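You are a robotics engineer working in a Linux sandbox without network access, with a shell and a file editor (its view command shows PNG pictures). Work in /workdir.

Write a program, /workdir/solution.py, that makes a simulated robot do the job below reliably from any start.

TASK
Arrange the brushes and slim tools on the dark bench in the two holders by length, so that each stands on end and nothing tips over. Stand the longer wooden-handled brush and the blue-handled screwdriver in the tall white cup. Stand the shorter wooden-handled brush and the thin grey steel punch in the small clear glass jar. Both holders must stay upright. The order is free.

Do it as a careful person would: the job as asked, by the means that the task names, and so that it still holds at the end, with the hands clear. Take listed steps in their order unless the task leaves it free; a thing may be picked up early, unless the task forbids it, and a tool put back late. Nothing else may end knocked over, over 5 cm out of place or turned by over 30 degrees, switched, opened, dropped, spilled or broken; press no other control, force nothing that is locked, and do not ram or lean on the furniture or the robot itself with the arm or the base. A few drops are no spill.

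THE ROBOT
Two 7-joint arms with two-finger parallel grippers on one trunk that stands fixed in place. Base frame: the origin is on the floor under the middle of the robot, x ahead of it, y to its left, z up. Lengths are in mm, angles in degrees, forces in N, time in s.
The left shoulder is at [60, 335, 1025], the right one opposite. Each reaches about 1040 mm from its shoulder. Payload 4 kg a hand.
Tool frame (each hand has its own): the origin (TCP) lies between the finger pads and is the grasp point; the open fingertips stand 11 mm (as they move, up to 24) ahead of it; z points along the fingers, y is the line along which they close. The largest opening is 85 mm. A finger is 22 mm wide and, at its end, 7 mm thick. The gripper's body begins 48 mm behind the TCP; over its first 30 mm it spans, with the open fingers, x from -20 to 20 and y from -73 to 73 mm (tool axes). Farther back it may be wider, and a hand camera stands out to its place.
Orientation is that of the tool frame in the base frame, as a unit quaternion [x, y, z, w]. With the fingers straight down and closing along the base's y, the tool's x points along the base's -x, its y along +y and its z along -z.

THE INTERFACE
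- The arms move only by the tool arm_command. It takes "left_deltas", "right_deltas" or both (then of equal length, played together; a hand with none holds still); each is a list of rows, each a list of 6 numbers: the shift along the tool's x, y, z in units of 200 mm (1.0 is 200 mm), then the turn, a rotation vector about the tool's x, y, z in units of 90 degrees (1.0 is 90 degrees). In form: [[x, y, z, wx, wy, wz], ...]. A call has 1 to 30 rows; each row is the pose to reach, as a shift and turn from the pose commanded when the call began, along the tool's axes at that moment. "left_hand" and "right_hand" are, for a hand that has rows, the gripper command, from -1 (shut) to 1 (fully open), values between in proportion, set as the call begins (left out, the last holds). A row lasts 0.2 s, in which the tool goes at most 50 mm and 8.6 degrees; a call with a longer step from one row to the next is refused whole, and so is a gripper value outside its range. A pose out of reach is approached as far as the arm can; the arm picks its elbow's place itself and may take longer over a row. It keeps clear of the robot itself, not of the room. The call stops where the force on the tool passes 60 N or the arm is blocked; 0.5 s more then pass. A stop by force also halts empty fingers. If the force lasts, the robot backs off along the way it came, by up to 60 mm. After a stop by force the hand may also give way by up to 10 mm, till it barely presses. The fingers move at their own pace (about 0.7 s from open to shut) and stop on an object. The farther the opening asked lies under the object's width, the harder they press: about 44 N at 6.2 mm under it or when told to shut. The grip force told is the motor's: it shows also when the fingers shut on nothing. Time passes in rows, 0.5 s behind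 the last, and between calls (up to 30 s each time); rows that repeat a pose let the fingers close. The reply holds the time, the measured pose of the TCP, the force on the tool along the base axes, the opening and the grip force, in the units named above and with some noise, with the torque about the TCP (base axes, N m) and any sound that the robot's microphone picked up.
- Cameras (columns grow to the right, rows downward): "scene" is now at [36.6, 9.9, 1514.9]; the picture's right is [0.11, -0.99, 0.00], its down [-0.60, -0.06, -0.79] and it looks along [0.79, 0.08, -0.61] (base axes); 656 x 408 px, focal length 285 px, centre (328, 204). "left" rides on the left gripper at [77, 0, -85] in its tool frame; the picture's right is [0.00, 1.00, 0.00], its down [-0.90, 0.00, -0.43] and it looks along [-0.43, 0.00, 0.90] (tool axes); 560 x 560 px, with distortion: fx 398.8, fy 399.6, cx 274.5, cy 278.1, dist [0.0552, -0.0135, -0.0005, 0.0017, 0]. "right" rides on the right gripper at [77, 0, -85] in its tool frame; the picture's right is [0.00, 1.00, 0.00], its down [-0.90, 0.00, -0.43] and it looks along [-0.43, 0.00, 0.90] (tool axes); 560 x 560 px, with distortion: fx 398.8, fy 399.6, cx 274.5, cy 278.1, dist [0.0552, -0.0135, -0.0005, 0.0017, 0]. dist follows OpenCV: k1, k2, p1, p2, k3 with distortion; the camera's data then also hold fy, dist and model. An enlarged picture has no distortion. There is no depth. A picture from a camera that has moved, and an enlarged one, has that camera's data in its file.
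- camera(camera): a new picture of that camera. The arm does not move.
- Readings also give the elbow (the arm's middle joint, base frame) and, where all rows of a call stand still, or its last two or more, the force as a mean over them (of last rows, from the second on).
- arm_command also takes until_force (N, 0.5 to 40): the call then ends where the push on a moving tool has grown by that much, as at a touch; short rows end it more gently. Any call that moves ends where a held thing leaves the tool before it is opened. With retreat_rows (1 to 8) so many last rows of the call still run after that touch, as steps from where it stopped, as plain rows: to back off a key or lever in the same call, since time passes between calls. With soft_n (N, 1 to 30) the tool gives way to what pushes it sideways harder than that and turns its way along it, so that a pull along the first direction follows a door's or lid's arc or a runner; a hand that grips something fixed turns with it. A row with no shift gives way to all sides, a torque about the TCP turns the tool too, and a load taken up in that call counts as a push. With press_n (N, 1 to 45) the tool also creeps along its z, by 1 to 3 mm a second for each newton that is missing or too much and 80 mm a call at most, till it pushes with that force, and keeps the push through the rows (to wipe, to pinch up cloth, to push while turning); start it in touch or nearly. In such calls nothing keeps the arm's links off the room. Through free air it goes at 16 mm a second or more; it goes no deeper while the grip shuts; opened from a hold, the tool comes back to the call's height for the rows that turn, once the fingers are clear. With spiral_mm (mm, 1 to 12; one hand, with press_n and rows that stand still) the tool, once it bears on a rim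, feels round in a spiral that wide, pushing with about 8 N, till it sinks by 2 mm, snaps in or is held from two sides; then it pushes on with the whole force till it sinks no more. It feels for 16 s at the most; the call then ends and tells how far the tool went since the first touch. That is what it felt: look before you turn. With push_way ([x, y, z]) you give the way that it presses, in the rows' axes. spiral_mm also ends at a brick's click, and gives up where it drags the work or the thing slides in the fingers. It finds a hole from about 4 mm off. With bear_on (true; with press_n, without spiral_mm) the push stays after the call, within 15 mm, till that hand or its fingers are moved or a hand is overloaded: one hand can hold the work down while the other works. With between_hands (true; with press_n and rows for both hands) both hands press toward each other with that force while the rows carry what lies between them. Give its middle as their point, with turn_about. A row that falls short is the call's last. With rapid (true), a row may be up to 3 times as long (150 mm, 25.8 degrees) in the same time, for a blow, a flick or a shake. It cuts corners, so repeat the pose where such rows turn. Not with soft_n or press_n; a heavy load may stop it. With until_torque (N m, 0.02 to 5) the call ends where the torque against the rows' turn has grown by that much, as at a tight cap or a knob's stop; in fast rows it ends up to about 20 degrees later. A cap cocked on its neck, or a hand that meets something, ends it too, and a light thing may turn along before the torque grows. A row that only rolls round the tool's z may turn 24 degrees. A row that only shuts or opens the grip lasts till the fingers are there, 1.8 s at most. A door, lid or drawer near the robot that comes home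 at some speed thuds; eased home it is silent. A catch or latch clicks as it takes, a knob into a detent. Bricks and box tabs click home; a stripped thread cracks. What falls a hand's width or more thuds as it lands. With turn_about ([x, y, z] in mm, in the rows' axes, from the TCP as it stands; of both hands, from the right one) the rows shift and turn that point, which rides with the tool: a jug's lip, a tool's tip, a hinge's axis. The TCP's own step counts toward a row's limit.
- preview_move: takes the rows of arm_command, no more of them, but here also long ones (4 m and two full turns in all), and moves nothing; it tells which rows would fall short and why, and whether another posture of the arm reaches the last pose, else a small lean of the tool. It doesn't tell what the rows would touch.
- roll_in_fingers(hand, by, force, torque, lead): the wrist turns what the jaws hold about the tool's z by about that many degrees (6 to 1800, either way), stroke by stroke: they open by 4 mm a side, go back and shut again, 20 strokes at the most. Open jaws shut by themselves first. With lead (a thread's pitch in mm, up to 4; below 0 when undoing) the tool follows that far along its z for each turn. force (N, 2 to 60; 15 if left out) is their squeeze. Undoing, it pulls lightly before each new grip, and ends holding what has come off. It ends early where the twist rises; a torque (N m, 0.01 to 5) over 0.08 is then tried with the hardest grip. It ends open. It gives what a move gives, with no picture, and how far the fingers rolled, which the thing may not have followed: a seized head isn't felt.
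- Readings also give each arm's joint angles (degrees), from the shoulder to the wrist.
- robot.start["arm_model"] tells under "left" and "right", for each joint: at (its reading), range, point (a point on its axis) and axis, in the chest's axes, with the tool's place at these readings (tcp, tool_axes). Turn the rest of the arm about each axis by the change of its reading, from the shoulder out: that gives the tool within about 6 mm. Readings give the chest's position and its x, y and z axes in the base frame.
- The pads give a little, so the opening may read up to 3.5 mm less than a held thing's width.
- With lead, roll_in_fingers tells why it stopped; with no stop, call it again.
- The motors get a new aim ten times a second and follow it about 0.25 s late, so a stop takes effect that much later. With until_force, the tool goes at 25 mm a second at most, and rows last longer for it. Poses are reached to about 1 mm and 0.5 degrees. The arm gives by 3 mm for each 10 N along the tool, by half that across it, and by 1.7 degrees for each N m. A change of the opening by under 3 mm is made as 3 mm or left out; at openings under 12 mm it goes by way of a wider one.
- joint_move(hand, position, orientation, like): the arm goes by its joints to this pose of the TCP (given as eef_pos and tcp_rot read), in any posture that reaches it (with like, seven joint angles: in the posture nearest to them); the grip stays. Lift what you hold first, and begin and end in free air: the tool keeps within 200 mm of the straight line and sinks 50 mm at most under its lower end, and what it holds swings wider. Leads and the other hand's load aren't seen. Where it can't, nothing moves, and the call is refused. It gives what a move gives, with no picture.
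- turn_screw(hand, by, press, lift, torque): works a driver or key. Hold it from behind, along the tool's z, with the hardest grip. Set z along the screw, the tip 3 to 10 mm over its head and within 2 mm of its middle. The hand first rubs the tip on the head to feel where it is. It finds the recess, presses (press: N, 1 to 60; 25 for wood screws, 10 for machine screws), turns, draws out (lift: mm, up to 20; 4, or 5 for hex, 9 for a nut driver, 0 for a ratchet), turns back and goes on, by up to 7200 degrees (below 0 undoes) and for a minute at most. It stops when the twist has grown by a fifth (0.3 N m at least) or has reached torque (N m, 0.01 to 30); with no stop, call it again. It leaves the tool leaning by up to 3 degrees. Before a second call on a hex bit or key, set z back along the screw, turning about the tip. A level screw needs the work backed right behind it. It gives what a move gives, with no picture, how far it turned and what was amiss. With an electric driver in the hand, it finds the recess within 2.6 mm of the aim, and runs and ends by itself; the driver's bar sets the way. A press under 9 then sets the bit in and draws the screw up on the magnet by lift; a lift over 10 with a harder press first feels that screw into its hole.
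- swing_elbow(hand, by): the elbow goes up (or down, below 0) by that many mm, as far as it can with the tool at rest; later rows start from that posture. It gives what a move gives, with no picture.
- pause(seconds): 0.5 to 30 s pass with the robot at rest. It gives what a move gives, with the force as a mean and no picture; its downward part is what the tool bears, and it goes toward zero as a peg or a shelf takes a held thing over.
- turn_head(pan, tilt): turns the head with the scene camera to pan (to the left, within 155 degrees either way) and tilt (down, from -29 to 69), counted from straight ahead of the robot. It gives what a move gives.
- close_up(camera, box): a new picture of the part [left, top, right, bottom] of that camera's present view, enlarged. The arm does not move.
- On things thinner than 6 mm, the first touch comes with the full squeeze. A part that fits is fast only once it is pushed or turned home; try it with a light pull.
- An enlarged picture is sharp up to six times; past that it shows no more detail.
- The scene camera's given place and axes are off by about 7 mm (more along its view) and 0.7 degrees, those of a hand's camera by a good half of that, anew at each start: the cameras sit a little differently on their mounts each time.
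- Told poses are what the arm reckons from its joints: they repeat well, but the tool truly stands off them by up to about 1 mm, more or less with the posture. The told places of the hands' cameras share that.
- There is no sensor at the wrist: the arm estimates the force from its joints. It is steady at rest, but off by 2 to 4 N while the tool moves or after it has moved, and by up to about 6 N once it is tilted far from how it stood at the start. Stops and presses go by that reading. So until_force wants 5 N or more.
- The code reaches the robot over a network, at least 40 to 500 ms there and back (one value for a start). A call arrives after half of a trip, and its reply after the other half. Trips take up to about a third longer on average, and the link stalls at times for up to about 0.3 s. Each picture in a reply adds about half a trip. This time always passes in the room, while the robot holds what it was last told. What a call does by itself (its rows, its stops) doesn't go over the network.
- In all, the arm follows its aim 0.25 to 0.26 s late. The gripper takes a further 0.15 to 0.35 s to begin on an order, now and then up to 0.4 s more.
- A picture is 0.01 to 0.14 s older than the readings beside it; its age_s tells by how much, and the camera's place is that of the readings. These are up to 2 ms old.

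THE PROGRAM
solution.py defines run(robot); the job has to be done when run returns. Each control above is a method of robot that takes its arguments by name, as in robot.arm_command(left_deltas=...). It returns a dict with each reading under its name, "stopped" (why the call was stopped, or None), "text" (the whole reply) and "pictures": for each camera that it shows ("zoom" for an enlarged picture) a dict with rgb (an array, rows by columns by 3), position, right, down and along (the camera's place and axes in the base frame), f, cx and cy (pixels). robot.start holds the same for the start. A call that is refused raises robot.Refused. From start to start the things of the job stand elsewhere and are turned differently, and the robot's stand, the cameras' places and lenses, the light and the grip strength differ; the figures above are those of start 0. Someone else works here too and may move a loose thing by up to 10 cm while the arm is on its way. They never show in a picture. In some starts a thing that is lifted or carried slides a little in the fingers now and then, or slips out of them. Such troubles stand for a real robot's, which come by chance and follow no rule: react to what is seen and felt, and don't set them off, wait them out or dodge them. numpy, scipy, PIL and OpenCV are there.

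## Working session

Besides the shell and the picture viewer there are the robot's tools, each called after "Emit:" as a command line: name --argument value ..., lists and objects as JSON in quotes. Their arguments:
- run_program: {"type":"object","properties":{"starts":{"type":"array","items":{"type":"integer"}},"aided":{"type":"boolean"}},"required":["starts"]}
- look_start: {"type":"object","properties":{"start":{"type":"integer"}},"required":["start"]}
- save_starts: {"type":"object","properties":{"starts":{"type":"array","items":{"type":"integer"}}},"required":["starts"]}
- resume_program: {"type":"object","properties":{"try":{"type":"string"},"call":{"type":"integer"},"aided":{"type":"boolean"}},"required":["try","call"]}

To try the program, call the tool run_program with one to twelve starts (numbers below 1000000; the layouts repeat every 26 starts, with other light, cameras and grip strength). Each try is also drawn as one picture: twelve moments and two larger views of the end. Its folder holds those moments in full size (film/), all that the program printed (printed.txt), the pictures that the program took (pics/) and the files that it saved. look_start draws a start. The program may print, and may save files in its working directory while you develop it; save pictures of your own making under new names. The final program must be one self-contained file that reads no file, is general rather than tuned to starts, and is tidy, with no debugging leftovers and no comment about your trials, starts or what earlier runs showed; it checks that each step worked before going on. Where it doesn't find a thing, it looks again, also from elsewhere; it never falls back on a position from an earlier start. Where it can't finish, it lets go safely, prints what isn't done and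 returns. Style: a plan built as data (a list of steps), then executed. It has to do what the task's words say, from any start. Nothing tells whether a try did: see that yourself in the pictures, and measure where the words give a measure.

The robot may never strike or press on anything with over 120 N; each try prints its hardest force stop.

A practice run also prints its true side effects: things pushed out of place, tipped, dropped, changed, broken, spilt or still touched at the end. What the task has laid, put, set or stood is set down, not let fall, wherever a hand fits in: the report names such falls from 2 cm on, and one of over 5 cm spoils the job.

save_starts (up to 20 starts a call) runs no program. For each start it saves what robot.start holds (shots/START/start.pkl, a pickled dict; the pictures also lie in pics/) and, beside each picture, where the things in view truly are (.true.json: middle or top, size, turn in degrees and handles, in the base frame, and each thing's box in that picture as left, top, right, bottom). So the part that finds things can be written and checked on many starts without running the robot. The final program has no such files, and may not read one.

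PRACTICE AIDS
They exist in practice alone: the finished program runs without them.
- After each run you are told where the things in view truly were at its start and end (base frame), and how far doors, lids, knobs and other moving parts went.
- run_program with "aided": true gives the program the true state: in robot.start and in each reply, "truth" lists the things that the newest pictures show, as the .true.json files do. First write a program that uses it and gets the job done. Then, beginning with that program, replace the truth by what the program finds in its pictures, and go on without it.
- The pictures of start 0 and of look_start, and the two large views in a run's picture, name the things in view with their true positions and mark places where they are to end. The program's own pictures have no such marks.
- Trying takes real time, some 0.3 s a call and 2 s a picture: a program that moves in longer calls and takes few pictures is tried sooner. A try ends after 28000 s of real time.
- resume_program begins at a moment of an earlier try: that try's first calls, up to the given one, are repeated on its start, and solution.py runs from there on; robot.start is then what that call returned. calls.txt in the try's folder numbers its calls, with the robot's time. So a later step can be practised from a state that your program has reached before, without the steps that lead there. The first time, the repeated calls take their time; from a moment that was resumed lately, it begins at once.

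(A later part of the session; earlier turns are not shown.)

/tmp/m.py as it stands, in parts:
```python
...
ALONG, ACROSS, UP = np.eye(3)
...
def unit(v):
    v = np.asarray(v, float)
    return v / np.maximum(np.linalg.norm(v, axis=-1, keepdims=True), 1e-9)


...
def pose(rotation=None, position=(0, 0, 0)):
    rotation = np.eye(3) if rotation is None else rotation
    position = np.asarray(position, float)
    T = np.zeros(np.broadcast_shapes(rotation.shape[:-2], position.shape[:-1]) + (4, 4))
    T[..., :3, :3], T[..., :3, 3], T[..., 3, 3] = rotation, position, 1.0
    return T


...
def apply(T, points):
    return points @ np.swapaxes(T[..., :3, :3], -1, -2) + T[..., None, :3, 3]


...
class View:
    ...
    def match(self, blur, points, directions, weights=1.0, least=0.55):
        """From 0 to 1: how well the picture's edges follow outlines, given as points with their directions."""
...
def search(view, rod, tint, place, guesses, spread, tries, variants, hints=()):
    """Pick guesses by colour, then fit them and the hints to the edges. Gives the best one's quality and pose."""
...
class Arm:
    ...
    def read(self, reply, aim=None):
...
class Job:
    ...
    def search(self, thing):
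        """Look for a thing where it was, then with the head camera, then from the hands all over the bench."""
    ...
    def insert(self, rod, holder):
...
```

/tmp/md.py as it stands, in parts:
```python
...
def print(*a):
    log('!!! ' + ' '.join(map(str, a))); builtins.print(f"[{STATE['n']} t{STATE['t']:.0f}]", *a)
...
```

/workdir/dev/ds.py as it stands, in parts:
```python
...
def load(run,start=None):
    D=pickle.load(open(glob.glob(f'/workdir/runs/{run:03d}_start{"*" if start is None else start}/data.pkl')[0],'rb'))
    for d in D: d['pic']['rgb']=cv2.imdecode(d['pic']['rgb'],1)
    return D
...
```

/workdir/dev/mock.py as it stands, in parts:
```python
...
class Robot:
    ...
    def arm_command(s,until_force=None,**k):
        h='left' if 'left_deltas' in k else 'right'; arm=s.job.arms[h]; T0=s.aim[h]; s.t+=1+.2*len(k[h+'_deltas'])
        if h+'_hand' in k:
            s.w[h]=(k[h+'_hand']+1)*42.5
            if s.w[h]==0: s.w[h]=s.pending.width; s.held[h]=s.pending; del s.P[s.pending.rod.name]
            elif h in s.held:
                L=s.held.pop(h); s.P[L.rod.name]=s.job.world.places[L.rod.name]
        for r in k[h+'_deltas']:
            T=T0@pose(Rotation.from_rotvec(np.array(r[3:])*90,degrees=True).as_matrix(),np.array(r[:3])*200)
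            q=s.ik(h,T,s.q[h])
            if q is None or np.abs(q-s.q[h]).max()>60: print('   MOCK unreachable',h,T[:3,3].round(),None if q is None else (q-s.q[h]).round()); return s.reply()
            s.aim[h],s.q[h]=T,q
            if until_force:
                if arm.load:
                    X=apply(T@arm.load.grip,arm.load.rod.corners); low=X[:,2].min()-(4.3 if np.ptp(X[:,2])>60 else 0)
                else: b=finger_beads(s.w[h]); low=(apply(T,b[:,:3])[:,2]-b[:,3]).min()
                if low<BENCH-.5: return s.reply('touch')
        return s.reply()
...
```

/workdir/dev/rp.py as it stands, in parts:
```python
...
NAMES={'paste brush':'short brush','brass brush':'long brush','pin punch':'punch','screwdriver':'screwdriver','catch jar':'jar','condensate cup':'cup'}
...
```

```bash
cd /workdir; sed -n '1,140p' runs/020_start83/trace.txt | cut -c1-230 | sed -n '20,140p'; ls runs/020_start83 runs/020_start83/film
```

```text
      jar q0.42 [493.1, 180.7, 860.0] ERR[-9.9, -2.3] 1.2s
      long brush q0.57 [665.8, -349.3, 875.0] yaw-83 el0 up1.0 ERR[-14.2, 4.7, 0.0] dyaw-0.5 tilt0 1.0s
      short brush q0.68 [466.4, 86.1, 872.0] yaw-1 el0 up1.0 ERR[-10.6, -0.9, 0.0] dyaw0.0 tilt0 0.6s
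      screwdriver q0.68 [439.6, -184.3, 872.1] yaw108 el0 up1.0 ERR[-9.4, 1.7, 0.1] dyaw0.2 tilt0 1.0s
      punch q0.39 [492.4, 338.0, 865.2] yaw-32 el0 up1.0 ERR[-13.6, -8.0, 0.2] dyaw0.0 tilt0 0.6s
== locate cup
== search cup
16 t35.7 joint r [297.6, -699.0, 1172.5] q[-53, 14, 6, 67, -1, 94, 2] dq1 w85.2 F[0.6, -0.6, -0.6] 
17 t38.7 joint r [506.1, -578.1, 1163.4] q[-26, 20, 4, 60, 0, 89, 1] dq1 w85.2 F[0.9, -0.6, 0.8] 
18 t41.8 joint r [639.7, -339.0, 1149.9] q[-1, 27, 0, 54, 1, 84, 0] dq2 w85.2 F[0.9, -0.1, 1.5] 
19 t44.1 joint r [634.6, -33.7, 1133.6] q[27, 34, -1, 47, 0, 80, 0] dq1 w85.2 F[0.9, 0.8, 0.9] 
20 --- camera {'camera': 'right'}
      cup q0.84 [695.3, -8.2, 860.0] ERR[0.3, 0.8] 0.8s
      jar q0.16 [504.2, 180.7, 860.0] ERR[1.2, -2.3] 0.6s
      short brush q0.18 [476.7, 88.2, 872.0] yaw-2 el0 up1.0 ERR[-0.3, 1.2, 0.0] dyaw-1.0 tilt0 0.8s
      screwdriver q0.66 [450.1, -186.7, 872.1] yaw108 el0 up1.0 ERR[1.1, -0.7, 0.1] dyaw0.2 tilt0 1.0s
== locate jar
== search jar
21 t51.5 joint r [479.2, 129.2, 1073.7] q[34, 32, -16, 62, -1, 69, 28] dq1 w85.2 F[1.3, -1.5, 0.7] 
22 --- camera {'camera': 'right'}
      jar q0.54 [502.9, 183.7, 860.0] ERR[-0.1, 0.7] 0.6s
      short brush q0.72 [477.3, 87.5, 872.0] yaw-1 el0 up1.0 ERR[0.3, 0.5, 0.0] dyaw0.4 tilt0 0.7s
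== locate short brush
== fetch short brush jar
== take Style(hand='right', foot=1, tilt=27, skew=0, hold=None) cost 1.0
23 t61.4 joint r [441.4, 92.7, 1024.7] q[37, 31, -25, 73, 22, 68, -29] dq2 w85.2 F[-0.2, -1.4, 1.2] 
24 t65.5 joint r [420.2, 87.7, 1019.8] q[41, 29, -34, 85, 45, 68, -88] dq3 w85.2 F[-0.3, 0.6, -0.4] 
25 --- camera {'camera': 'right'}
      jar q0.55 [502.6, 183.0, 860.0] ERR[-0.4, -0.0] 0.7s
      short brush q0.72 [477.0, 86.9, 872.0] yaw-1 el0 up1.0 ERR[-0.0, -0.1, 0.0] dyaw0.4 tilt0 1.1s
26 t71.9 arm_c r [420.2, 87.8, 1019.6] q[41, 29, -34, 85, 45, 68, -87] rows3 w29.7 F[-0.3, 0.6, -0.3] 
27 t73.8 arm_c r [419.8, 87.4, 929.2] q[43, 35, -31, 94, 53, 57, -98] rows5 w29.7 F[-0.1, -0.1, -0.3] 
28 --- camera {'camera': 'right'}
      jar q0.36 [502.8, 182.8, 860.0] ERR[-0.2, -0.2] 0.5s
      short brush q0.68 [477.3, 86.8, 872.0] yaw-1 el0 up1.0 ERR[0.3, -0.2, 0.0] dyaw0.3 tilt0 1.3s
29 t79.6 arm_c r [420.3, 87.3, 895.0] q[44, 37, -28, 96, 56, 53, -102] rows8 w29.7 F[0.4, -1.8, -0.9] 
30 t81.2 arm_c r [420.5, 87.4, 889.1] q[44, 38, -28, 96, 56, 52, -103] rows4 w29.7 F[0.0, -2.4, -0.9] 
31 t83.1 arm_c r [420.6, 87.5, 889.5] q[44, 38, -28, 96, 56, 52, -103] rows3 w12.0 F[0.2, -2.3, -0.7] 
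32 t84.9 arm_c r [420.2, 87.6, 930.0] q[43, 34, -30, 94, 52, 57, -98] rows5 w12.0 F[-0.2, -0.4, -1.5] 
33 t86.5 arm_c r [419.9, 87.1, 1019.7] q[41, 29, -34, 85, 45, 68, -87] rows5 w0.0 F[-0.3, 0.5, -0.8] ['stopped in row 5 (right hand): the held thing left the tool; the commanded pose is now the measured one']
!!! fetch 'short brush' 'jar': the short brush slipped out of the fingers
== withdraw 
== locate cup
== search cup
34 t89.8 joint r [610.9, -11.7, 1115.3] q[28, 26, -20, 73, 37, 59, -54] dq1 w0.0 F[-1.0, 1.5, -0.8] ['heard: thud']
35 t92.3 arm_c r [610.7, -11.6, 1115.3] q[28, 26, -20, 73, 37, 59, -54] rows3 w85.2 F[-1.0, 1.4, -0.7] 
36 --- camera {'camera': 'right'}
      cup q0.81 [695.1, -8.8, 860.0] ERR[0.1, 0.2] 0.7s
== locate jar
== search jar
37 t98.2 joint r [468.5, 143.1, 1074.6] q[40, 31, -17, 64, 10, 67, -6] dq1 w85.2 F[-0.4, -0.3, -0.8] 
38 --- camera {'camera': 'right'}
      jar q0.59 [503.1, 183.5, 860.0] ERR[0.1, 0.5] 0.6s
      short brush q0.36 [356.8, -25.9, 872.0] yaw0 el0 up1.0 ERR[177.8, -124.9, 819.0] dyaw-111.6 tilt90 1.0s
      punch q0.30 [504.5, 345.0, 865.2] yaw-33 el0 up1.0 ERR[-1.5, -1.0, 0.2] dyaw-0.6 tilt0 0.7s
== locate short brush
== search short brush
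39 t105.0 joint r [463.1, 96.4, 1028.6] q[34, 27, -19, 80, 11, 56, -8] dq1 w85.2 F[-1.0, 0.0, -0.9] 
40 t106.8 joint r [440.6, 49.0, 984.6] q[29, 23, -22, 95, 14, 45, -11] dq1 w85.2 F[0.8, -0.5, -0.8] 
41 --- camera {'camera': 'right'}
      jar q0.44 [502.6, 183.5, 860.0] ERR[-0.4, 0.5] 0.5s
      short brush q0.28 [356.8, -59.7, 868.0] yaw0 el0 up-0.0 ERR[177.8, -158.7, 815.0] dyaw-111.6 tilt90 1.0s
42 t113.3 joint r [436.2, 46.5, 1134.5] q[28, 18, -24, 74, 9, 70, -7] dq1 w85.2 F[-0.7, -0.1, -0.9] 
43 --- camera {'camera': 'right'}
      cup q0.20 [698.4, -8.9, 860.0] ERR[3.4, 0.1] 0.5s
      jar q0.50 [502.7, 183.4, 860.0] ERR[-0.3, 0.4] 0.6s
44 t121.3 joint r [451.3, 67.8, 1063.0] q[36, 26, -21, 72, 17, 71, 50] dq1 w85.2 F[0.2, 0.7, 0.8] 
45 t125.2 joint r [451.4, 91.2, 992.1] q[44, 35, -18, 71, 25, 71, 104] dq2 w85.2 F[0.9, 0.2, 0.6] 
46 --- camera {'camera': 'right'}
      cup q0.26 [698.2, -8.8, 860.0] ERR[3.2, 0.2] 0.7s
      jar q0.38 [500.8, 183.5, 860.0] ERR[-2.2, 0.5] 0.5s
      short brush q0.24 [371.3, 44.6, 872.0] yaw-90 el0 up1.0 ERR[192.3, -54.4, 819.0] dyaw158.1 tilt90 1.3s
      punch q0.16 [412.0, 194.9, 865.2] yaw90 el0 up1.0 ERR[-94.0, -151.1, 0.2] dyaw122.4 tilt0 0.7s
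== survey short brush
47 t130.4 joint r [454.7, 87.3, 1030.6] q[44, 34, -18, 66, 24, 77, 107] dq2 w85.2 F[-0.3, -0.3, -0.9] 
48 t133.1 joint r [571.8, -215.6, 1073.5] q[12, 27, -12, 68, 17, 82, 82] dq1 w85.2 F[0.2, -0.7, -0.2] 
49 t135.6 joint r [501.7, -498.1, 1112.3] q[-20, 20, -7, 70, 11, 88, 55] dq1 w85.2 F[0.1, 0.3, -0.4] 
50 t138.0 joint r [308.8, -665.3, 1147.3] q[-51, 13, -1, 73, 5, 93, 28] dq3 w85.2 F[0.6, -0.4, -0.4] 
51 t140.4 joint r [90.6, -688.7, 1178.3] q[-82, 6, 4, 75, -1, 98, 1] dq4 w85.2 F[1.3, 1.0, -0.3] 
52 --- camera {'camera': 'scene'}
53 --- close_up {'camera': 'scene', 'box': [135, 109, 375, 259]}
54 --- close_up {'camera': 'scene', 'box': [135, 219, 375, 369]}
55 --- close_up {'camera': 'scene', 'box': [375, 109, 615, 259]}
56 --- close_up {'camera': 'scene', 'box': [375, 219, 615, 369]}
57 --- close_up {'camera': 'scene', 'box': [416, 109, 656, 259]}
58 --- close_up {'camera': 'scene', 'box': [416, 219, 656, 369]}
      cup q0.48 [680.1, -8.9, 860.0] ERR[-14.9, 0.1] 0.2s
      jar q0.42 [493.0, 180.8, 860.0] ERR[-10.0, -2.2] 0.2s
      long brush q0.56 [665.4, -349.1, 875.0] yaw-83 el0 up1.0 ERR[-14.6, 4.9, 0.0] dyaw-0.4 tilt0 1.0s
      screwdriver q0.68 [439.5, -184.2, 872.1] yaw108 el0 up1.0 ERR[-9.5, 1.8, 0.1] dyaw0.2 tilt0 0.9s
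      punch q0.41 [496.6, 343.4, 865.2] yaw-32 el0 up1.0 ERR[-9.4, -2.6, 0.2] dyaw-0.4 tilt0 0.5s
59 t150.6 joint l [278.6, 663.2, 1182.0] q[-55, 8, 3, 72, -1, 94, 1] dq2 w85.2 F[-0.3, -0.8, -0.6] 
60 t152.9 joint l [442.1, 530.8, 1186.7] q[-26, 9, 3, 71, 0, 90, 1] dq1 w85.2 F[0.7, -1.0, -1.1] 
61 t155.1 joint l [523.5, 320.0, 1194.5] q[1, 11, 0, 69, 0, 86, 1] dq2 w85.2 F[-1.1, -0.2, 0.0] 
62 t157.7 joint l [486.4, 79.2, 1203.6] q[30, 11, 0, 68, 0, 81, 1] dq1 w85.2 F[0.9, 0.8, 0.2] 
63 --- camera {'camera': 'left'}
      cup q0.60 [697.8, -9.9, 860.0] ERR[2.8, -0.9] 0.6s
      jar q0.41 [504.5, 181.7, 860.0] ERR[1.5, -1.3] 0.6s
      short brush q0.20 [360.6, -166.4, 872.0] yaw9 el0 up-1.0 ERR[181.6, -265.4, 819.0] dyaw-102.9 tilt90 0.9s
      screwdriver q0.70 [451.5, -189.7, 872.1] yaw109 el0 up1.0 ERR[2.5, -3.7, 0.1] dyaw1.2 tilt0 0.9s
64 t164.8 joint l [554.7, 115.8, 1169.0] q[25, 5, 2, 90, -1, 48, 2] dq3 w85.2 F[0.3, -0.5, -0.1] 
65 --- camera {'camera': 'left'}
      cup q0.58 [698.2, -10.4, 860.0] ERR[3.2, -1.4] 0.7s
      jar q0.43 [504.6, 181.8, 860.0] ERR[1.6, -1.2] 0.6s
66 t171.6 joint l [477.7, 313.3, 1204.7] q[14, 0, 12, 81, 0, 79, 1] dq12 w85.2 F[0.5, -0.3, -0.3] 
67 --- camera {'camera': 'left'}
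      jar q0.40 [505.8, 182.2, 860.0] ERR[2.8, -0.8] 0.6s
      short brush q0.17 [386.4, 21.4, 872.0] yaw-1 el0 up1.0 ERR[207.4, -77.6, 819.0] dyaw-113.3 tilt90 0.8s
      punch q0.34 [508.0, 346.2, 865.2] yaw-31 el0 up1.0 ERR[2.0, 0.2, 0.2] dyaw1.0 tilt0 0.6s
68 t177.5 joint l [414.0, 514.1, 1192.6] q[-19, 2, 10, 79, -1, 86, 2] dq2 w85.2 F[0.3, -0.4, -0.7] 
69 t180.0 joint l [270.9, 646.5, 1183.3] q[-48, 4, 9, 77, -1, 92, 2] dq5 w85.2 F[0.4, 0.3, -0.5] 
70 t182.5 joint l [90.3, 688.6, 1177.7] q[-83, 7, 4, 75, 0, 98, 1] dq4 w85.2 F[1.6, -0.4, 0.6] 
71 t184.7 joint r [382.1, -576.2, 1182.4] q[-55, 8, -16, 74, -3, 91, 16] dq6 w85.2 F[1.1, 0.6, 1.3] 
72 t187.2 joint r [492.2, -250.0, 1204.0] q[-36, 10, -48, 74, -2, 83, 29] dq2 w85.2 F[0.1, -0.9, 0.0] 
73 --- camera {'camera': 'right'}
      long brush q0.74 [681.0, -352.7, 875.0] yaw-83 el0 up1.0 ERR[1.0, 1.3, 0.0] dyaw-0.2 tilt0 0.8s
      short brush q0.31 [447.8, -191.4, 872.0] yaw-70 el0 up1.0 ERR[268.8, -290.4, 819.0] dyaw178.1 tilt90 0.7s
      screwdriver q0.79 [448.9, -185.8, 872.1] yaw109 el0 up1.0 ERR[-0.1, 0.2, 0.1] dyaw0.9 tilt0 0.9s
74 t194.4 joint r [382.5, -579.4, 1180.2] q[-59, 9, -22, 74, -1, 91, 15] dq2 w85.2 F[0.3, 0.0, -0.3] 
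75 t196.5 joint r [90.9, -688.3, 1178.2] q[-82, 6, 4, 75, 0, 98, 1] dq4 w85.2 F[0.3, -0.2, 0.4] 
76 t198.8 joint l [303.5, 697.6, 1188.0] q[-55, 13, 2, 65, 0, 95, 1] dq1 w85.2 F[-1.7, -0.4, 0.0] 
runs/020_start83:
calls.txt
film
film.png
pics
printed.txt
replies.pkl
solution.py
trace.txt

runs/020_start83/film:
00_0s.png
01_36s.png
02_72s.png
03_113s.png
04_165s.png
05_210s.png
06_292s.png
07_363s.png
08_505s.png
09_692s.png
10_768s.png
11_884s.png
```

View /workdir/runs/020_start83/film.png

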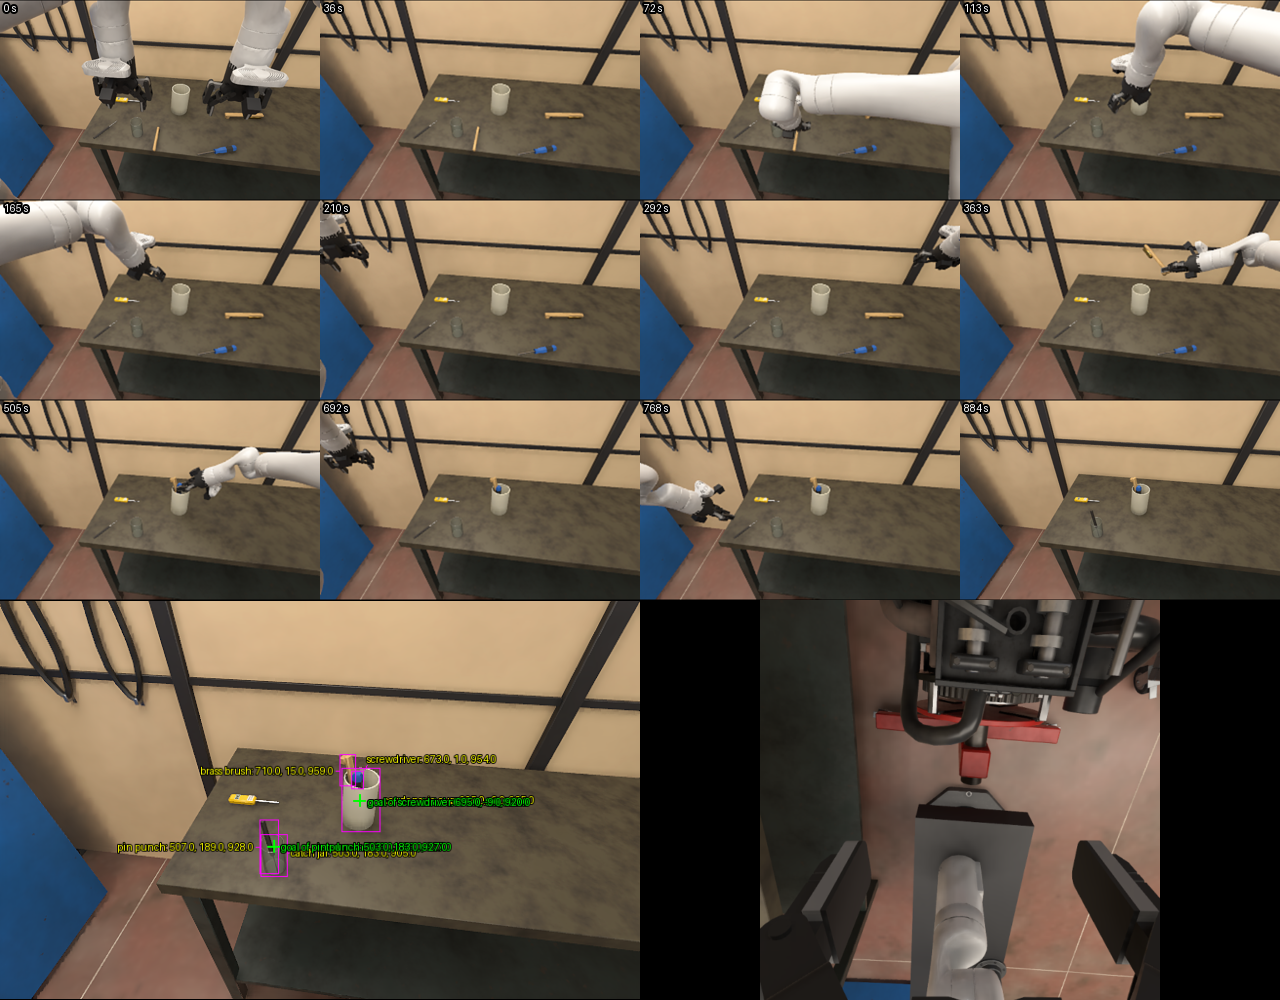

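```bash
cd /workdir; for f in runs/01[1-9]_*/trace.txt runs/020_*/trace.txt; do grep -H -B3 -A0 "slipped out" $f | grep -v "held \|== \|insertion\|camera" | cut -c1-250 | sed 's/runs\///; s/\/trace.txt//' | tail -12; done
```

```text
012_start2-42 t96.6 joint l [606.3, 412.0, 1022.4] q[-10, 37, 0, 58, -1, 88, 45] dq1 w11.9 F[-0.1, -1.0, 0.5] 
012_start2-43 t100.4 joint l [672.7, 394.8, 1035.1] q[9, 38, 2, 63, 30, 75, -15] dq2 w11.9 F[-2.1, -0.4, 2.2] 
012_start2:!!! insert 'short brush' 'jar': the short brush slipped out of the fingers
017_start29:!!! insert 'short brush' 'jar': the short brush slipped out of the fingers
017_start30-34 t82.3 arm_c r [471.4, 272.1, 889.0] q[50, 49, -24, 76, -120, -40, 109] rows4 w30.4 F[2.1, 0.5, 1.7] 
017_start30-35 t83.9 arm_c r [471.3, 272.2, 889.0] q[50, 49, -24, 75, -120, -40, 109] rows3 w12.0 F[2.2, 0.8, 1.4] 
017_start30:!!! fetch 'short brush' 'jar': the short brush slipped out of the fingers
017_start31:!!! insert 'short brush' 'jar': the short brush slipped out of the fingers
017_start33-37 t95.6 arm_c l [441.9, 362.6, 889.1] q[-29, 43, -18, 87, -8, 80, 146] rows5 w34.0 F[1.9, -1.6, 2.1] 
017_start33-38 t97.3 arm_c l [442.0, 362.6, 889.2] q[-29, 43, -18, 87, -8, 80, 146] rows3 w16.0 F[1.8, -1.6, 2.3] 
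017_start33:!!! fetch 'short brush' 'jar': the short brush slipped out of the fingers
017_start34:!!! insert 'short brush' 'jar': the short brush slipped out of the fingers
--
017_start34:!!! insert 'long brush' 'cup': the long brush slipped out of the fingers
--
017_start34-79 t203.4 arm_c r [794.0, -380.9, 888.2] q[-20, 50, -8, 76, -49, 32, 84] rows3 w21.9 F[1.0, -1.1, 4.8] 
017_start34-80 t205.3 arm_c r [794.0, -380.5, 928.7] q[-19, 46, -6, 74, -46, 36, 78] rows5 w21.9 F[1.8, -1.1, 0.5] 
017_start34:!!! fetch 'long brush' 'cup': the long brush slipped out of the fingers
018_start26-121 t282.6 arm_c r [643.5, -372.2, 889.3] q[-23, 40, -3, 92, 134, -46, -77] rows5 w40.5 F[-0.8, -1.9, 1.5] 
018_start26-122 t284.3 arm_c r [643.5, -372.2, 889.4] q[-23, 40, -3, 92, 134, -46, -77] rows3 w21.9 F[-0.9, -2.0, 2.1] 
018_start26:!!! fetch 'long brush' 'cup': the long brush slipped out of the fingers
020_start83-31 t83.1 arm_c r [420.6, 87.5, 889.5] q[44, 38, -28, 96, 56, 52, -103] rows3 w12.0 F[0.2, -2.3, -0.7] 
020_start83-32 t84.9 arm_c r [420.2, 87.6, 930.0] q[43, 34, -30, 94, 52, 57, -98] rows5 w12.0 F[-0.2, -0.4, -1.5] 
020_start83:!!! fetch 'short brush' 'jar': the short brush slipped out of the fingers
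020_start84-137 t327.1 joint r [605.8, -364.9, 1240.3] q[12, 31, 2, 34, 26, 107, -68] dq2 w22.1 F[-2.2, -1.6, -2.0] 
020_start84:!!! insert 'long brush' 'cup': the long brush slipped out of the fingers
--
020_start84-153 t366.3 arm_c r [759.5, -137.7, 888.7] q[27, 65, 3, 32, 25, 80, -86] rows5 w54.4 F[-0.7, -0.2, -0.5] 
020_start84-154 t368.1 arm_c r [759.2, -137.5, 889.1] q[27, 65, 3, 32, 25, 80, -86] rows3 w30.1 F[-0.8, -1.4, -0.7] 
020_start84:!!! fetch 'long brush' 'cup': the long brush slipped out of the fingers
--
020_start84-173 t410.0 arm_c r [756.4, -138.6, 888.9] q[27, 64, 4, 33, 24, 79, -86] rows5 w48.3 F[-2.5, -0.4, -1.0] 
020_start84-174 t411.7 arm_c r [756.4, -138.5, 889.2] q[27, 64, 4, 33, 24, 79, -86] rows3 w30.1 F[-2.5, -0.5, -1.1] 
020_start84:!!! fetch 'long brush' 'cup': the long brush slipped out of the fingers
020_start85-30 t81.9 arm_c l [411.3, 433.6, 889.2] q[-37, 38, -18, 93, -2, 74, 151] rows4 w34.0 F[-1.5, -1.6, 1.1] 
020_start85-31 t83.9 arm_c l [411.4, 433.6, 889.5] q[-37, 38, -18, 93, -2, 74, 151] rows3 w16.0 F[-1.5, -1.5, 1.3] 
020_start85:!!! fetch 'short brush' 'jar': the short brush slipped out of the fingers
020_start86-33 t68.3 joint r [643.1, 65.5, 1109.6] q[31, 49, -2, 23, -4, 92, 17] dq2 w16.0 F[-0.8, -0.4, -0.5] 
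020_start86:!!! insert 'short brush' 'jar': the short brush slipped out of the fingers
```

```bash
cd /workdir; awk '/^12[5-9] /{p=1} /^20[0-9] /{p=0} p' runs/020_start84/trace.txt | cut -c1-220 | grep -v "cup q\|jar q\|screwdriver q"; cat dev/rp.py
```

```text
125 t303.0 joint r [711.1, -399.6, 991.4] q[0, 40, 2, 60, 11, 66, -38] dq2 w85.1 F[0.0, -1.5, -0.6] 
126 t306.0 joint r [716.1, -364.7, 1019.4] q[9, 45, 0, 49, 27, 80, -80] dq1 w85.1 F[-0.7, -1.3, -1.9] 
127 --- camera {'camera': 'right'}
      long brush q0.93 [747.9, -442.4, 875.0] yaw112 el0 up1.0 ERR[0.9, -0.4, 0.0] dyaw0.1 tilt0 1.4s
128 t310.4 arm_c r [715.9, -364.7, 1019.4] q[9, 45, 0, 50, 27, 79, -80] rows3 w40.3 F[-0.1, -1.7, -1.5] 
129 t312.1 arm_c r [716.2, -365.2, 929.2] q[9, 48, 1, 61, 28, 67, -86] rows5 w40.3 F[-1.1, -1.3, -2.2] 
130 --- camera {'camera': 'right'}
      long brush q0.87 [747.3, -442.5, 875.0] yaw112 el0 up1.0 ERR[0.3, -0.5, 0.0] dyaw0.1 tilt0 1.5s
131 t316.6 arm_c r [716.2, -365.5, 894.9] q[10, 50, 2, 64, 28, 63, -88] rows8 w40.3 F[-1.7, -0.7, -1.6] 
132 t318.1 arm_c r [716.2, -365.5, 889.4] q[10, 50, 2, 64, 28, 62, -89] rows4 w40.3 F[-1.0, -0.6, -0.3] 
133 t320.2 arm_c r [716.2, -365.4, 889.6] q[10, 50, 2, 64, 28, 62, -89] rows3 w22.1 F[-1.0, -0.2, -0.2] 
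134 t322.1 arm_c r [715.9, -365.1, 929.7] q[9, 48, 0, 61, 28, 67, -87] rows6 w22.1 F[-1.9, 1.3, -1.3] 
135 t323.7 arm_c r [715.8, -364.9, 1019.5] q[9, 45, 0, 50, 26, 80, -80] rows5 w22.1 F[-1.2, -2.1, -1.6] 
136 --- camera {'camera': 'right'}
      held long brush q0.77 [746.9, -441.8, 1005.9] yaw112 el-1 up1.0 ERR[-0.1, -0.8, 0.9] dyaw0.1 tilt0 foot moved [0.8, -0.0, -2.0] 0.3s
== insert long brush cup
      insertion (np.float64(1.18), np.float64(24.8)) 0.0s
137 t327.1 joint r [605.8, -364.9, 1240.3] q[12, 31, 2, 34, 26, 107, -68] dq2 w22.1 F[-2.2, -1.6, -2.0] 
138 t330.0 joint r [662.2, -315.1, 1143.6] q[2, 32, 0, 46, 2, 89, -31] dq8 w0.0 F[-1.1, -1.5, -1.1] ['heard: thud', 'stopped (right hand): the held thing left the tool; the commanded pose is now the measured one']
!!! insert 'long brush' 'cup': the long brush slipped out of the fingers
== withdraw 
== locate cup
== search cup
139 t332.6 joint r [774.3, -307.9, 1104.9] q[1, 35, -1, 55, 1, 59, -15] dq1 w0.0 F[-1.4, 0.1, -1.3] 
140 t335.0 joint r [855.4, -296.5, 1091.9] q[1, 37, -3, 65, 2, 28, 0] dq3 w0.0 F[-3.8, 0.0, -1.7] 
141 t337.3 arm_c r [855.3, -296.6, 1091.6] q[1, 37, -3, 65, 2, 28, 0] rows3 w85.1 F[-3.7, -0.4, -1.7] 
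142 --- camera {'camera': 'right'}
      long brush q0.60 [791.7, -215.5, 871.0] yaw112 el0 up0.0 ERR[-0.3, 0.5, -0.0] dyaw0.9 tilt90 1.1s
== locate jar
== search jar
143 t341.9 joint r [754.3, -162.6, 1055.1] q[13, 33, 0, 70, 0, 41, 0] dq1 w85.1 F[-1.9, -1.2, -2.4] 
144 --- camera {'camera': 'right'}
      long brush q0.69 [791.9, -215.1, 871.0] yaw112 el0 up-0.0 ERR[-0.1, 0.9, 0.0] dyaw0.5 tilt90 1.2s
== locate long brush
== fetch long brush cup
== take Style(hand='right', foot=-1, tilt=27, skew=12, hold=None) cost 4.3
145 t348.3 joint r [744.2, -149.2, 1041.7] q[20, 43, 0, 49, 13, 69, -39] dq1 w85.1 F[-1.6, -2.1, -1.1] 
146 t351.2 joint r [709.4, -150.9, 1058.6] q[28, 52, 1, 28, 26, 96, -80] dq2 w85.1 F[-0.8, -1.4, -1.1] 
147 t352.6 joint r [709.0, -151.0, 1019.8] q[28, 51, 1, 37, 26, 88, -83] dq1 w85.1 F[0.0, -0.8, -1.1] 
148 --- camera {'camera': 'right'}
      long brush q0.67 [792.6, -216.0, 871.0] yaw111 el0 up-0.0 ERR[0.6, -0.0, 0.0] dyaw0.5 tilt90 1.5s
149 t357.4 arm_c r [708.5, -150.9, 1019.6] q[28, 51, 1, 38, 26, 88, -84] rows3 w54.4 F[-0.4, -0.5, -0.9] 
150 t359.3 arm_c r [751.8, -139.6, 929.3] q[27, 62, 2, 31, 25, 84, -84] rows6 w54.4 F[-1.7, -2.4, -0.5] 
151 --- camera {'camera': 'right'}
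      long brush q0.60 [792.0, -216.3, 871.0] yaw111 el0 up-0.0 ERR[-0.0, -0.3, 0.0] dyaw0.4 tilt90 1.8s
152 t364.6 arm_c r [759.6, -138.2, 895.0] q[27, 65, 2, 31, 25, 81, -86] rows8 w54.4 F[0.2, -0.6, 0.3] 
153 t366.3 arm_c r [759.5, -137.7, 888.7] q[27, 65, 3, 32, 25, 80, -86] rows5 w54.4 F[-0.7, -0.2, -0.5] 
154 t368.1 arm_c r [759.2, -137.5, 889.1] q[27, 65, 3, 32, 25, 80, -86] rows3 w30.1 F[-0.8, -1.4, -0.7] 
155 t369.7 arm_c r [752.4, -139.6, 924.1] q[27, 62, 3, 31, 25, 83, -85] rows6 w0.0 F[-1.5, -1.6, -2.9] ['stopped in row 5 (right hand): the held thing left the tool; the commanded pose is now the measured one']
!!! fetch 'long brush' 'cup': the long brush slipped out of the fingers
== withdraw 
156 t370.8 arm_c r [752.4, -139.2, 928.9] q[27, 62, 3, 30, 24, 84, -84] rows2 w0.0 F[-1.7, -0.6, -2.6] 
157 t374.3 arm_c r [708.9, -150.7, 1019.1] q[28, 51, 3, 37, 24, 88, -83] rows14 w0.0 F[-1.9, -1.6, -2.0] 
== locate cup
== search cup
158 t375.7 joint r [709.6, -157.0, 1060.9] q[28, 52, 4, 29, 24, 95, -79] dq4 w0.0 F[-1.6, -1.1, -1.7] 
159 t377.9 joint r [798.6, -200.9, 1068.1] q[24, 48, 7, 40, 26, 70, -64] dq1 w0.0 F[-1.9, -0.6, -1.6] 
160 t380.0 joint r [862.9, -251.2, 1091.6] q[21, 45, 13, 51, 27, 46, -49] dq1 w0.0 F[-2.9, 0.0, -2.0] 
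161 t382.3 arm_c r [862.8, -251.1, 1091.5] q[21, 45, 13, 51, 27, 46, -49] rows3 w85.1 F[-2.9, 0.2, -2.1] 
162 --- camera {'camera': 'right'}
      long brush q0.47 [803.7, -209.4, 871.0] yaw124 el0 up0.0 ERR[0.7, -0.4, -0.0] dyaw0.3 tilt90 1.1s
== locate jar
== search jar
163 t387.2 joint r [753.4, -126.7, 1055.2] q[24, 38, 0, 61, 25, 54, -45] dq1 w85.1 F[-1.9, 0.7, -1.6] 
164 --- camera {'camera': 'right'}
      long brush q0.66 [803.9, -208.6, 871.0] yaw124 el0 up-0.0 ERR[0.9, 0.4, 0.0] dyaw0.3 tilt90 1.2s
== locate long brush
== fetch long brush cup
== take Style(hand='right', foot=-1, tilt=27, skew=0, hold=None) cost 3.7
165 t393.3 joint r [741.2, -145.3, 1055.4] q[26, 44, 2, 46, 25, 73, -62] dq2 w85.1 F[-2.2, -2.0, -3.0] 
166 t395.2 joint r [706.2, -152.2, 1059.2] q[28, 51, 3, 31, 25, 94, -79] dq3 w85.1 F[-1.6, -0.3, -0.7] 
167 t396.5 joint r [705.5, -152.3, 1019.3] q[28, 50, 3, 39, 25, 87, -83] dq3 w85.1 F[-0.8, -1.2, -0.2] 
168 --- camera {'camera': 'right'}
      long brush q0.68 [803.8, -209.4, 871.0] yaw124 el0 up-0.0 ERR[0.8, -0.4, 0.0] dyaw0.1 tilt90 1.4s
169 t401.3 arm_c r [705.6, -152.3, 1019.5] q[28, 50, 3, 39, 25, 87, -83] rows3 w48.3 F[-0.7, -1.3, 0.1] 
170 t403.1 arm_c r [748.5, -141.4, 928.8] q[27, 61, 3, 33, 24, 82, -84] rows6 w48.3 F[-1.9, -1.0, -1.3] 
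171 --- camera {'camera': 'right'}
      long brush q0.63 [803.7, -209.0, 871.0] yaw124 el0 up-0.0 ERR[0.7, 0.0, 0.0] dyaw-0.1 tilt90 1.7s
172 t408.3 arm_c r [756.5, -138.7, 894.5] q[27, 64, 4, 33, 24, 80, -85] rows8 w48.3 F[-3.4, -0.8, -0.9] 
173 t410.0 arm_c r [756.4, -138.6, 888.9] q[27, 64, 4, 33, 24, 79, -86] rows5 w48.3 F[-2.5, -0.4, -1.0] 
174 t411.7 arm_c r [756.4, -138.5, 889.2] q[27, 64, 4, 33, 24, 79, -86] rows3 w30.1 F[-2.5, -0.5, -1.1] 
175 t413.1 arm_c r [749.9, -140.1, 922.1] q[27, 62, 4, 33, 23, 82, -84] rows6 w0.0 F[-0.5, -0.5, -0.9] ['stopped in row 5 (right hand): the held thing left the tool; the commanded pose is now the measured one']
!!! fetch 'long brush' 'cup': the long brush slipped out of the fingers
== withdraw 
176 t414.1 arm_c r [748.0, -141.0, 928.2] q[28, 61, 4, 33, 23, 82, -84] rows2 w0.0 F[-1.0, -1.3, -0.5] 
177 t417.7 arm_c r [705.6, -152.0, 1019.3] q[29, 50, 4, 40, 23, 86, -82] rows14 w0.0 F[-2.8, -1.5, -2.1] 
== locate cup
== search cup
178 t419.1 joint r [705.9, -158.8, 1060.3] q[27, 50, 1, 32, 26, 94, -79] dq1 w0.0 F[-1.3, -1.8, -2.4] 
179 t421.2 joint r [796.3, -202.2, 1067.2] q[24, 48, 7, 41, 26, 70, -64] dq0 w0.0 F[-3.3, -1.2, -1.0] 
180 t423.3 joint r [863.0, -251.5, 1091.1] q[21, 45, 12, 51, 27, 46, -50] dq1 w0.0 F[-2.9, 0.3, -2.3] 
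181 t425.6 arm_c r [862.8, -251.1, 1091.4] q[21, 45, 12, 52, 27, 46, -50] rows3 w85.1 F[-2.9, 0.2, -2.3] 
182 --- camera {'camera': 'right'}
      long brush q0.45 [801.8, -208.4, 871.0] yaw124 el0 up0.0 ERR[0.8, -0.4, -0.0] dyaw0.3 tilt90 1.2s
== locate jar
== search jar
183 t430.7 joint r [754.3, -127.6, 1054.9] q[25, 38, 1, 61, 24, 53, -46] dq1 w85.1 F[-1.4, -1.6, -1.0] 
184 --- camera {'camera': 'right'}
      long brush q0.65 [801.6, -207.8, 871.0] yaw124 el0 up-0.0 ERR[0.6, 0.2, 0.0] dyaw0.3 tilt90 1.3s
== locate long brush
== fetch long brush cup
== take Style(hand='right', foot=-1, tilt=18, skew=0, hold=None) cost 3.6
185 t436.3 joint r [745.7, -149.9, 1056.5] q[24, 46, 2, 41, 19, 76, -59] dq2 w85.1 F[-1.9, -2.1, -1.1] 
186 t439.1 joint r [705.8, -154.3, 1059.0] q[24, 54, 2, 21, 17, 100, -74] dq2 w85.1 F[-1.1, -2.0, 0.1] 
187 t440.7 joint r [706.1, -154.4, 1019.2] q[24, 52, 2, 33, 16, 91, -77] dq1 w85.1 F[0.3, -2.2, -1.7] 
188 --- camera {'camera': 'right'}
      long brush q0.73 [801.7, -208.7, 871.0] yaw124 el0 up-0.0 ERR[0.7, -0.7, 0.0] dyaw-0.0 tilt90 1.2s
189 t445.0 arm_c r [706.0, -154.4, 1019.0] q[24, 52, 2, 33, 16, 91, -77] rows3 w48.3 F[0.2, -2.1, -1.8] 
190 t446.9 arm_c r [748.6, -143.1, 928.7] q[23, 63, 2, 26, 16, 88, -78] rows6 w48.0 F[-0.6, -1.3, -2.9] 
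191 --- camera {'camera': 'right'}
      long brush q0.63 [801.6, -208.6, 871.0] yaw124 el0 up0.0 ERR[0.6, -0.6, -0.0] dyaw0.2 tilt90 1.5s
192 t451.8 arm_c r [755.8, -141.3, 894.4] q[23, 65, 2, 27, 16, 84, -79] rows8 w48.3 F[-0.4, -0.6, -1.8] 
193 t453.5 arm_c r [755.6, -141.3, 888.9] q[23, 65, 2, 28, 16, 83, -80] rows5 w48.0 F[-0.5, -0.9, -0.9] 
194 t455.4 arm_c r [755.6, -141.2, 889.3] q[23, 65, 2, 28, 16, 83, -80] rows3 w30.1 F[-0.6, -1.1, -0.8] 
195 t457.3 arm_c r [748.2, -143.4, 928.7] q[23, 63, 3, 26, 15, 87, -78] rows6 w30.1 F[-1.8, -1.0, -3.3] 
196 t459.2 arm_c r [705.7, -154.6, 1018.5] q[24, 52, 3, 33, 15, 92, -77] rows6 w30.1 F[-0.4, -0.9, -1.3] 
197 --- camera {'camera': 'right'}
      held long brush q0.58 [750.3, -222.3, 993.4] yaw124 el4 up0.0 ERR[-0.7, -0.3, -6.6] dyaw0.0 tilt90 foot moved [-5.5, 0.5, 13.9] 0.5s
== insert long brush cup
      insertion (np.float64(1.27), np.float64(24.8)) 0.0s
198 t462.4 joint r [632.8, -180.5, 1169.7] q[25, 41, 4, 25, 16, 109, -72] dq4 w30.1 F[-0.5, -0.2, -2.3] 
199 t465.9 joint r [690.4, -108.3, 1099.9] q[14, 40, -1, 42, -11, 82, -26] dq1 w30.1 F[-1.4, -2.4, -0.6] 
"""Replay helper: views from a dev run's replies.pkl"""
import sys,pickle; sys.path.insert(0,'/tmp'); sys.path.insert(0,'/workdir/dev')
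from m import *
NAMES={'paste brush':'short brush','brass brush':'long brush','pin punch':'punch','screwdriver':'screwdriver','catch jar':'jar','condensate cup':'cup'}
class Run:
    def __init__(s,name):
        s.R=pickle.load(open(f'/workdir/runs/{name}/replies.pkl','rb')); s.tic={}; s.mount={}
        st=s.R[0][2]
        for h in HANDS:
            p=s.pic(0,h); T=pose(Rotation.from_quat(st[h+'_tcp_rot']).as_matrix(),st[h+'_eef_pos'])
            s.tic[h]=np.linalg.inv(camera_pose(p))@T; s.mount[h]=match_mount(View(p),T,st[h+'_width'])[1]
    def pic(s,i,cam=None):
        P=s.R[i][2]['pictures']; p=P[cam] if cam else list(P.values())[0]
        return dict(p,rgb=cv2.imdecode(p['rgb'],1))
    def last(s,i,key):
        while isinstance(s.R[i][2],str) or key not in s.R[i][2]: i-=1
        return s.R[i][2][key]
    def view(s,i):
        h=s.R[i][1]['camera']; p=s.pic(i); tool=camera_pose(p)@s.tic[h]
        v=View(p,tool[:3,:3]@s.mount[h]); hide_fingers(v,tool,s.last(i,h+'_width')); v.rgb=p['rgb']; v.tool=tool
        return v
    def truth(s,i): return {NAMES[t['name']]:t for t in s.R[i][2].get('truth',[]) if t['name'] in NAMES}
def draw(v,rod,T,im=None,colour=(255,0,0),k=2):
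    im=cv2.resize(v.rgb,None,fx=k,fy=k,interpolation=cv2.INTER_CUBIC) if im is None else im
    pts,d=outline(v,rod,T)
    for x,y in (v.project(apply(T,pts))+.5)*k-.5: cv2.circle(im,(int(round(x)),int(round(y))),2,colour,-1)
    return im
```

```bash
cd /workdir/dev; cat > t_slips.py <<'EOF'
import glob,re,pickle,sys; sys.path.insert(0,'/workdir/dev')
from rp import *
for f in sorted(glob.glob('/workdir/runs/0[12]*_start*/trace.txt')):
    L=open(f).read().split('\n')
    if not any('slipped out' in l for l in L): continue
    try: R=pickle.load(open(f.replace('trace.txt','replies.pkl'),'rb'))
    except Exception: continue
    for k,l in enumerate(L):
        if 'slipped out' not in l: continue
        name=re.search(r'the (.*) slipped',l).group(1)
        j=k
        while not re.match(r'\d+ t',L[j]): j-=1
        n=int(L[j].split()[0]); c,a,r=R[n]; h=a.get('hand') or ('left' if 'left_deltas' in a else 'right')
        T=pose(Rotation.from_quat(r[h+'_tcp_rot']).as_matrix(),r[h+'_eef_pos'])
        # thing in tool from the truth at the last picture before
        i=n
        while True:
            i-=1
            if isinstance(R[i][2],str): continue
            t={NAMES.get(x['name']):x for x in R[i][2].get('truth',[])}
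            if name in t and R[i][2].get('pictures'): before=t[name]; break
        g=i
        if before['centre'][2]<880:
            g=next(q for q in range(i,n) if not isinstance(R[q][2],str) and R[q][1].get(h+'_hand')==-1)
        while isinstance(R[g][2],str) or h+'_eef_pos' not in R[g][2]: g-=1
        G=pose(Rotation.from_quat(R[g][2][h+'_tcp_rot']).as_matrix(),R[g][2][h+'_eef_pos'])
        mid=apply(T@np.linalg.inv(G),np.array([before['centre']],float))[0]
        after=None
        for q in range(n+1,len(R)):
            if isinstance(R[q][2],str) or not R[q][2].get('pictures'): continue
            t={NAMES.get(x['name']):x for x in R[q][2].get('truth',[])}
            if name in t: after=t[name]; break
        d=np.array(after['centre'])-mid
        along=unit((mid-T[:3,3])*[1,1,0])
        take=[x for x in L[:k] if x.startswith('== take')][-1][14:-9]
        print(f.split('/')[3],n,name,c[:5],'h',round(mid[2]-872),'mid',mid[:2].round(),'travel',round(np.linalg.norm(d[:2])),'along',round(d@along),'side',round(d@np.cross(UP,along)),'z',after['centre'][2],'tilt',after['tilt'],take)
EOF
OMP_NUM_THREADS=1 python t_slips.py; ls /workdir/runs | wc -l; ls -d /workdir/runs/01[2-9]* /workdir/runs/020* | wc -l
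```

```text
012_start2 44 short brush joint h 155 mid [746. 400.] travel 27 along -6 side 26 z 867.0 tilt 90 hand='left', foot=1, tilt=35, skew=0, middle=False)
017_start29 39 short brush joint h 170 mid [606. 377.] travel 133 along -123 side 51 z 867.0 tilt 90 hand='left', foot=1, tilt=35, skew=0, middle=False)
017_start30 36 short brush arm_c h 40 mid [522. 305.] travel 4 along -4 side 1 z 872.0 tilt 0 hand='right', foot=1, tilt=35, skew=0, middle=False)
017_start31 34 short brush joint h 188 mid [589.  53.] travel 18 along -15 side 9 z 867.0 tilt 90 hand='right', foot=1, tilt=27, skew=0, middle=False)
017_start33 39 short brush arm_c h 40 mid [404. 317.] travel 10 along -9 side 4 z 872.0 tilt 0 hand='left', foot=-1, tilt=35, skew=0, middle=False)
017_start34 38 short brush joint h 131 mid [718.  41.] travel 73 along 27 side -68 z 867.0 tilt 90 hand='left', foot=-1, tilt=10, skew=12, middle=False)
017_start34 64 long brush joint h 154 mid [ 862. -348.] travel 28 along -19 side 20 z 871.0 tilt 90 hand='right', foot=-1, tilt=35, skew=0, middle=False)
017_start34 81 long brush arm_c h 145 mid [ 869. -337.] travel 30 along -22 side 20 z 871.0 tilt 90 hand='right', foot=-1, tilt=43, skew=0, middle=False)
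018_start26 123 long brush arm_c h 44 mid [ 696. -305.] travel 6 along -6 side -1 z 875.0 tilt 0 hand='right', foot=-1, tilt=35, skew=0, hold=None)
020_start83 33 short brush arm_c h 130 mid [476.  87.] travel 298 along -297 side 10 z 53.0 tilt 90 hand='right', foot=1, tilt=27, skew=0, hold=None)
020_start84 138 long brush joint h 237 mid [ 731. -348.] travel 145 along -2 side 145 z 871.0 tilt 90 hand='right', foot=-1, tilt=27, skew=0, hold=None)
020_start84 155 long brush arm_c h 34 mid [ 785. -218.] travel 20 along -1 side 20 z 871.0 tilt 90 hand='right', foot=-1, tilt=27, skew=12, hold=None)
020_start84 175 long brush arm_c h 32 mid [ 797. -210.] travel 5 along 0 side 5 z 871.0 tilt 90 hand='right', foot=-1, tilt=27, skew=0, hold=None)
020_start85 32 short brush arm_c h 40 mid [376. 391.] travel 21 along -11 side 18 z 867.0 tilt 90 hand='left', foot=-1, tilt=27, skew=0, hold=None)
020_start86 34 short brush joint h 221 mid [677. 106.] travel 12 along 11 side -4 z 872.0 tilt 0 hand='right', foot=-1, tilt=18, skew=0, hold=None)
73
58
```

```bash
cd /workdir/dev; cat > t_grips.py <<'EOF'
import glob,re
from collections import defaultdict
S=defaultdict(list)
for f in sorted(glob.glob('/workdir/runs/01[6-9]_start*/trace.txt')+glob.glob('/workdir/runs/02*_start*/trace.txt')):
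    L=open(f).read().split('\n'); name=None
    for k,l in enumerate(L):
        if l.startswith('== fetch'): name=' '.join(l.split()[2:-1])
        if l.startswith('== take'):
            foot,tilt=re.search(r'foot=(-?\d+), tilt=(-?\d+)',l).groups(); up=None; res='?'
            for m in L[k+1:]:
                if m.strip().startswith(name+' q'): up=re.search(r'up(-?[\d.]+)',m).group(1)
                if 'held '+name in m: res='el'+re.search(r' el(-?\d+)',m).group(1); break
                if m.startswith('!!!'): res='SLIP' if 'slipped' in m else 'MISS' if 'missed' in m else 'replan'; break
            if res!='replan': S[name,abs(float(up)) if abs(float(up))<.5 else float(up),int(foot)].append(f'{tilt}:{res}')
for k in sorted(S): print(k,' '.join(sorted(S[k])))
EOF
python t_grips.py
```

```text
('long brush', -1.0, -1) 43:SLIP
('long brush', 0.0, -1) 18:el4 18:el7 27:SLIP 27:SLIP
('long brush', 1.0, -1) 18:el-0 18:el-0 18:el-0 18:el-0 27:el-0 27:el-0 27:el-0 27:el-0 27:el-1 27:el-1 27:el0 35:SLIP 35:el-0 35:el-0 35:el-0 35:el-1 35:el-1 35:el-1 35:el-1 35:el-1 35:el-1 35:el-1 35:el-1 35:el-1 35:el-1 35:el-1 35:el-1 35:el-1 35:el-1 35:el-1 35:el0 35:el3
('long brush', 1.0, 1) 18:el0 27:el-0 27:el-0 27:el0 27:el0 27:el0 27:el1 27:el1 35:el-1 35:el-3 35:el0 35:el0 35:el0 35:el0 35:el1 35:el1 35:el1 35:el1
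('punch', 1.0, -1) 30:el-0 30:el-0 30:el-1 30:el0 30:el0 30:el0 30:el1 30:el2 43:el-1 43:el-1 45:el-1 45:el-3
('punch', 1.0, 1) 10:MISS 10:MISS 10:el-1 10:el-2 10:el0 10:el1 18:el0 18:el0 27:el-0 27:el-0 27:el0 27:el1 27:el1 27:el2 35:el-0 35:el-0 35:el-0 35:el-0 35:el-0 35:el-1 35:el-1 35:el-1 35:el0 35:el0 35:el0 35:el0 35:el0 35:el1 35:el1 35:el1 35:el1 35:el1 35:el1 35:el1 35:el1 35:el1 35:el1 35:el1 35:el1 35:el1 35:el1 35:el1 35:el1 35:el1 35:el1 35:el1 35:el1 35:el1 35:el1 35:el1 35:el1
('screwdriver', 1.0, -1) 30:el-1 30:el-3 43:el-0
('screwdriver', 1.0, 1) 10:el-0 10:el-0 10:el-1 10:el0 18:el-0 18:el-0 18:el-1 18:el-1 18:el-1 18:el-1 18:el-1 18:el-1 18:el-1 18:el-1 18:el-1 18:el-2 18:el-3 27:el-0 27:el-0 27:el-0 27:el-0 27:el-0 27:el-1 27:el-1 27:el-1 27:el-1 27:el-1 27:el-1 27:el-1 27:el-1 27:el-1 35:el-0 35:el-0 35:el-0 35:el-0 35:el-1 35:el-1 35:el-1 35:el-1 35:el-1 35:el-1 35:el-1 35:el-1 35:el-1 35:el-1 35:el-1 35:el-2 35:el-4 35:el0
('short brush', 0.0, -1) 35:el1
('short brush', 0.0, 1) 27:el-0 35:el-0
('short brush', 1.0, -1) 10:el-0 10:el-0 10:el-1 10:el-1 18:el-1 18:el-1 18:el-1 27:SLIP 27:el-0 27:el-0 27:el-1 35:SLIP 35:el-0 35:el-0 35:el-0 35:el-0 35:el-0 35:el-1 35:el-1 35:el-1 35:el0 35:el0 35:el0 43:el-0
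('short brush', 1.0, 1) 18:el0 27:SLIP 27:el-0 27:el-2 27:el0 27:el0 27:el1 35:SLIP 35:el-0 35:el-0 35:el-0 35:el-0 35:el0 35:el0 35:el0 35:el0 35:el0 35:el0 35:el0 35:el0 35:el0 35:el0 35:el0 35:el0 35:el0 35:el1 35:el1 43:el0
```

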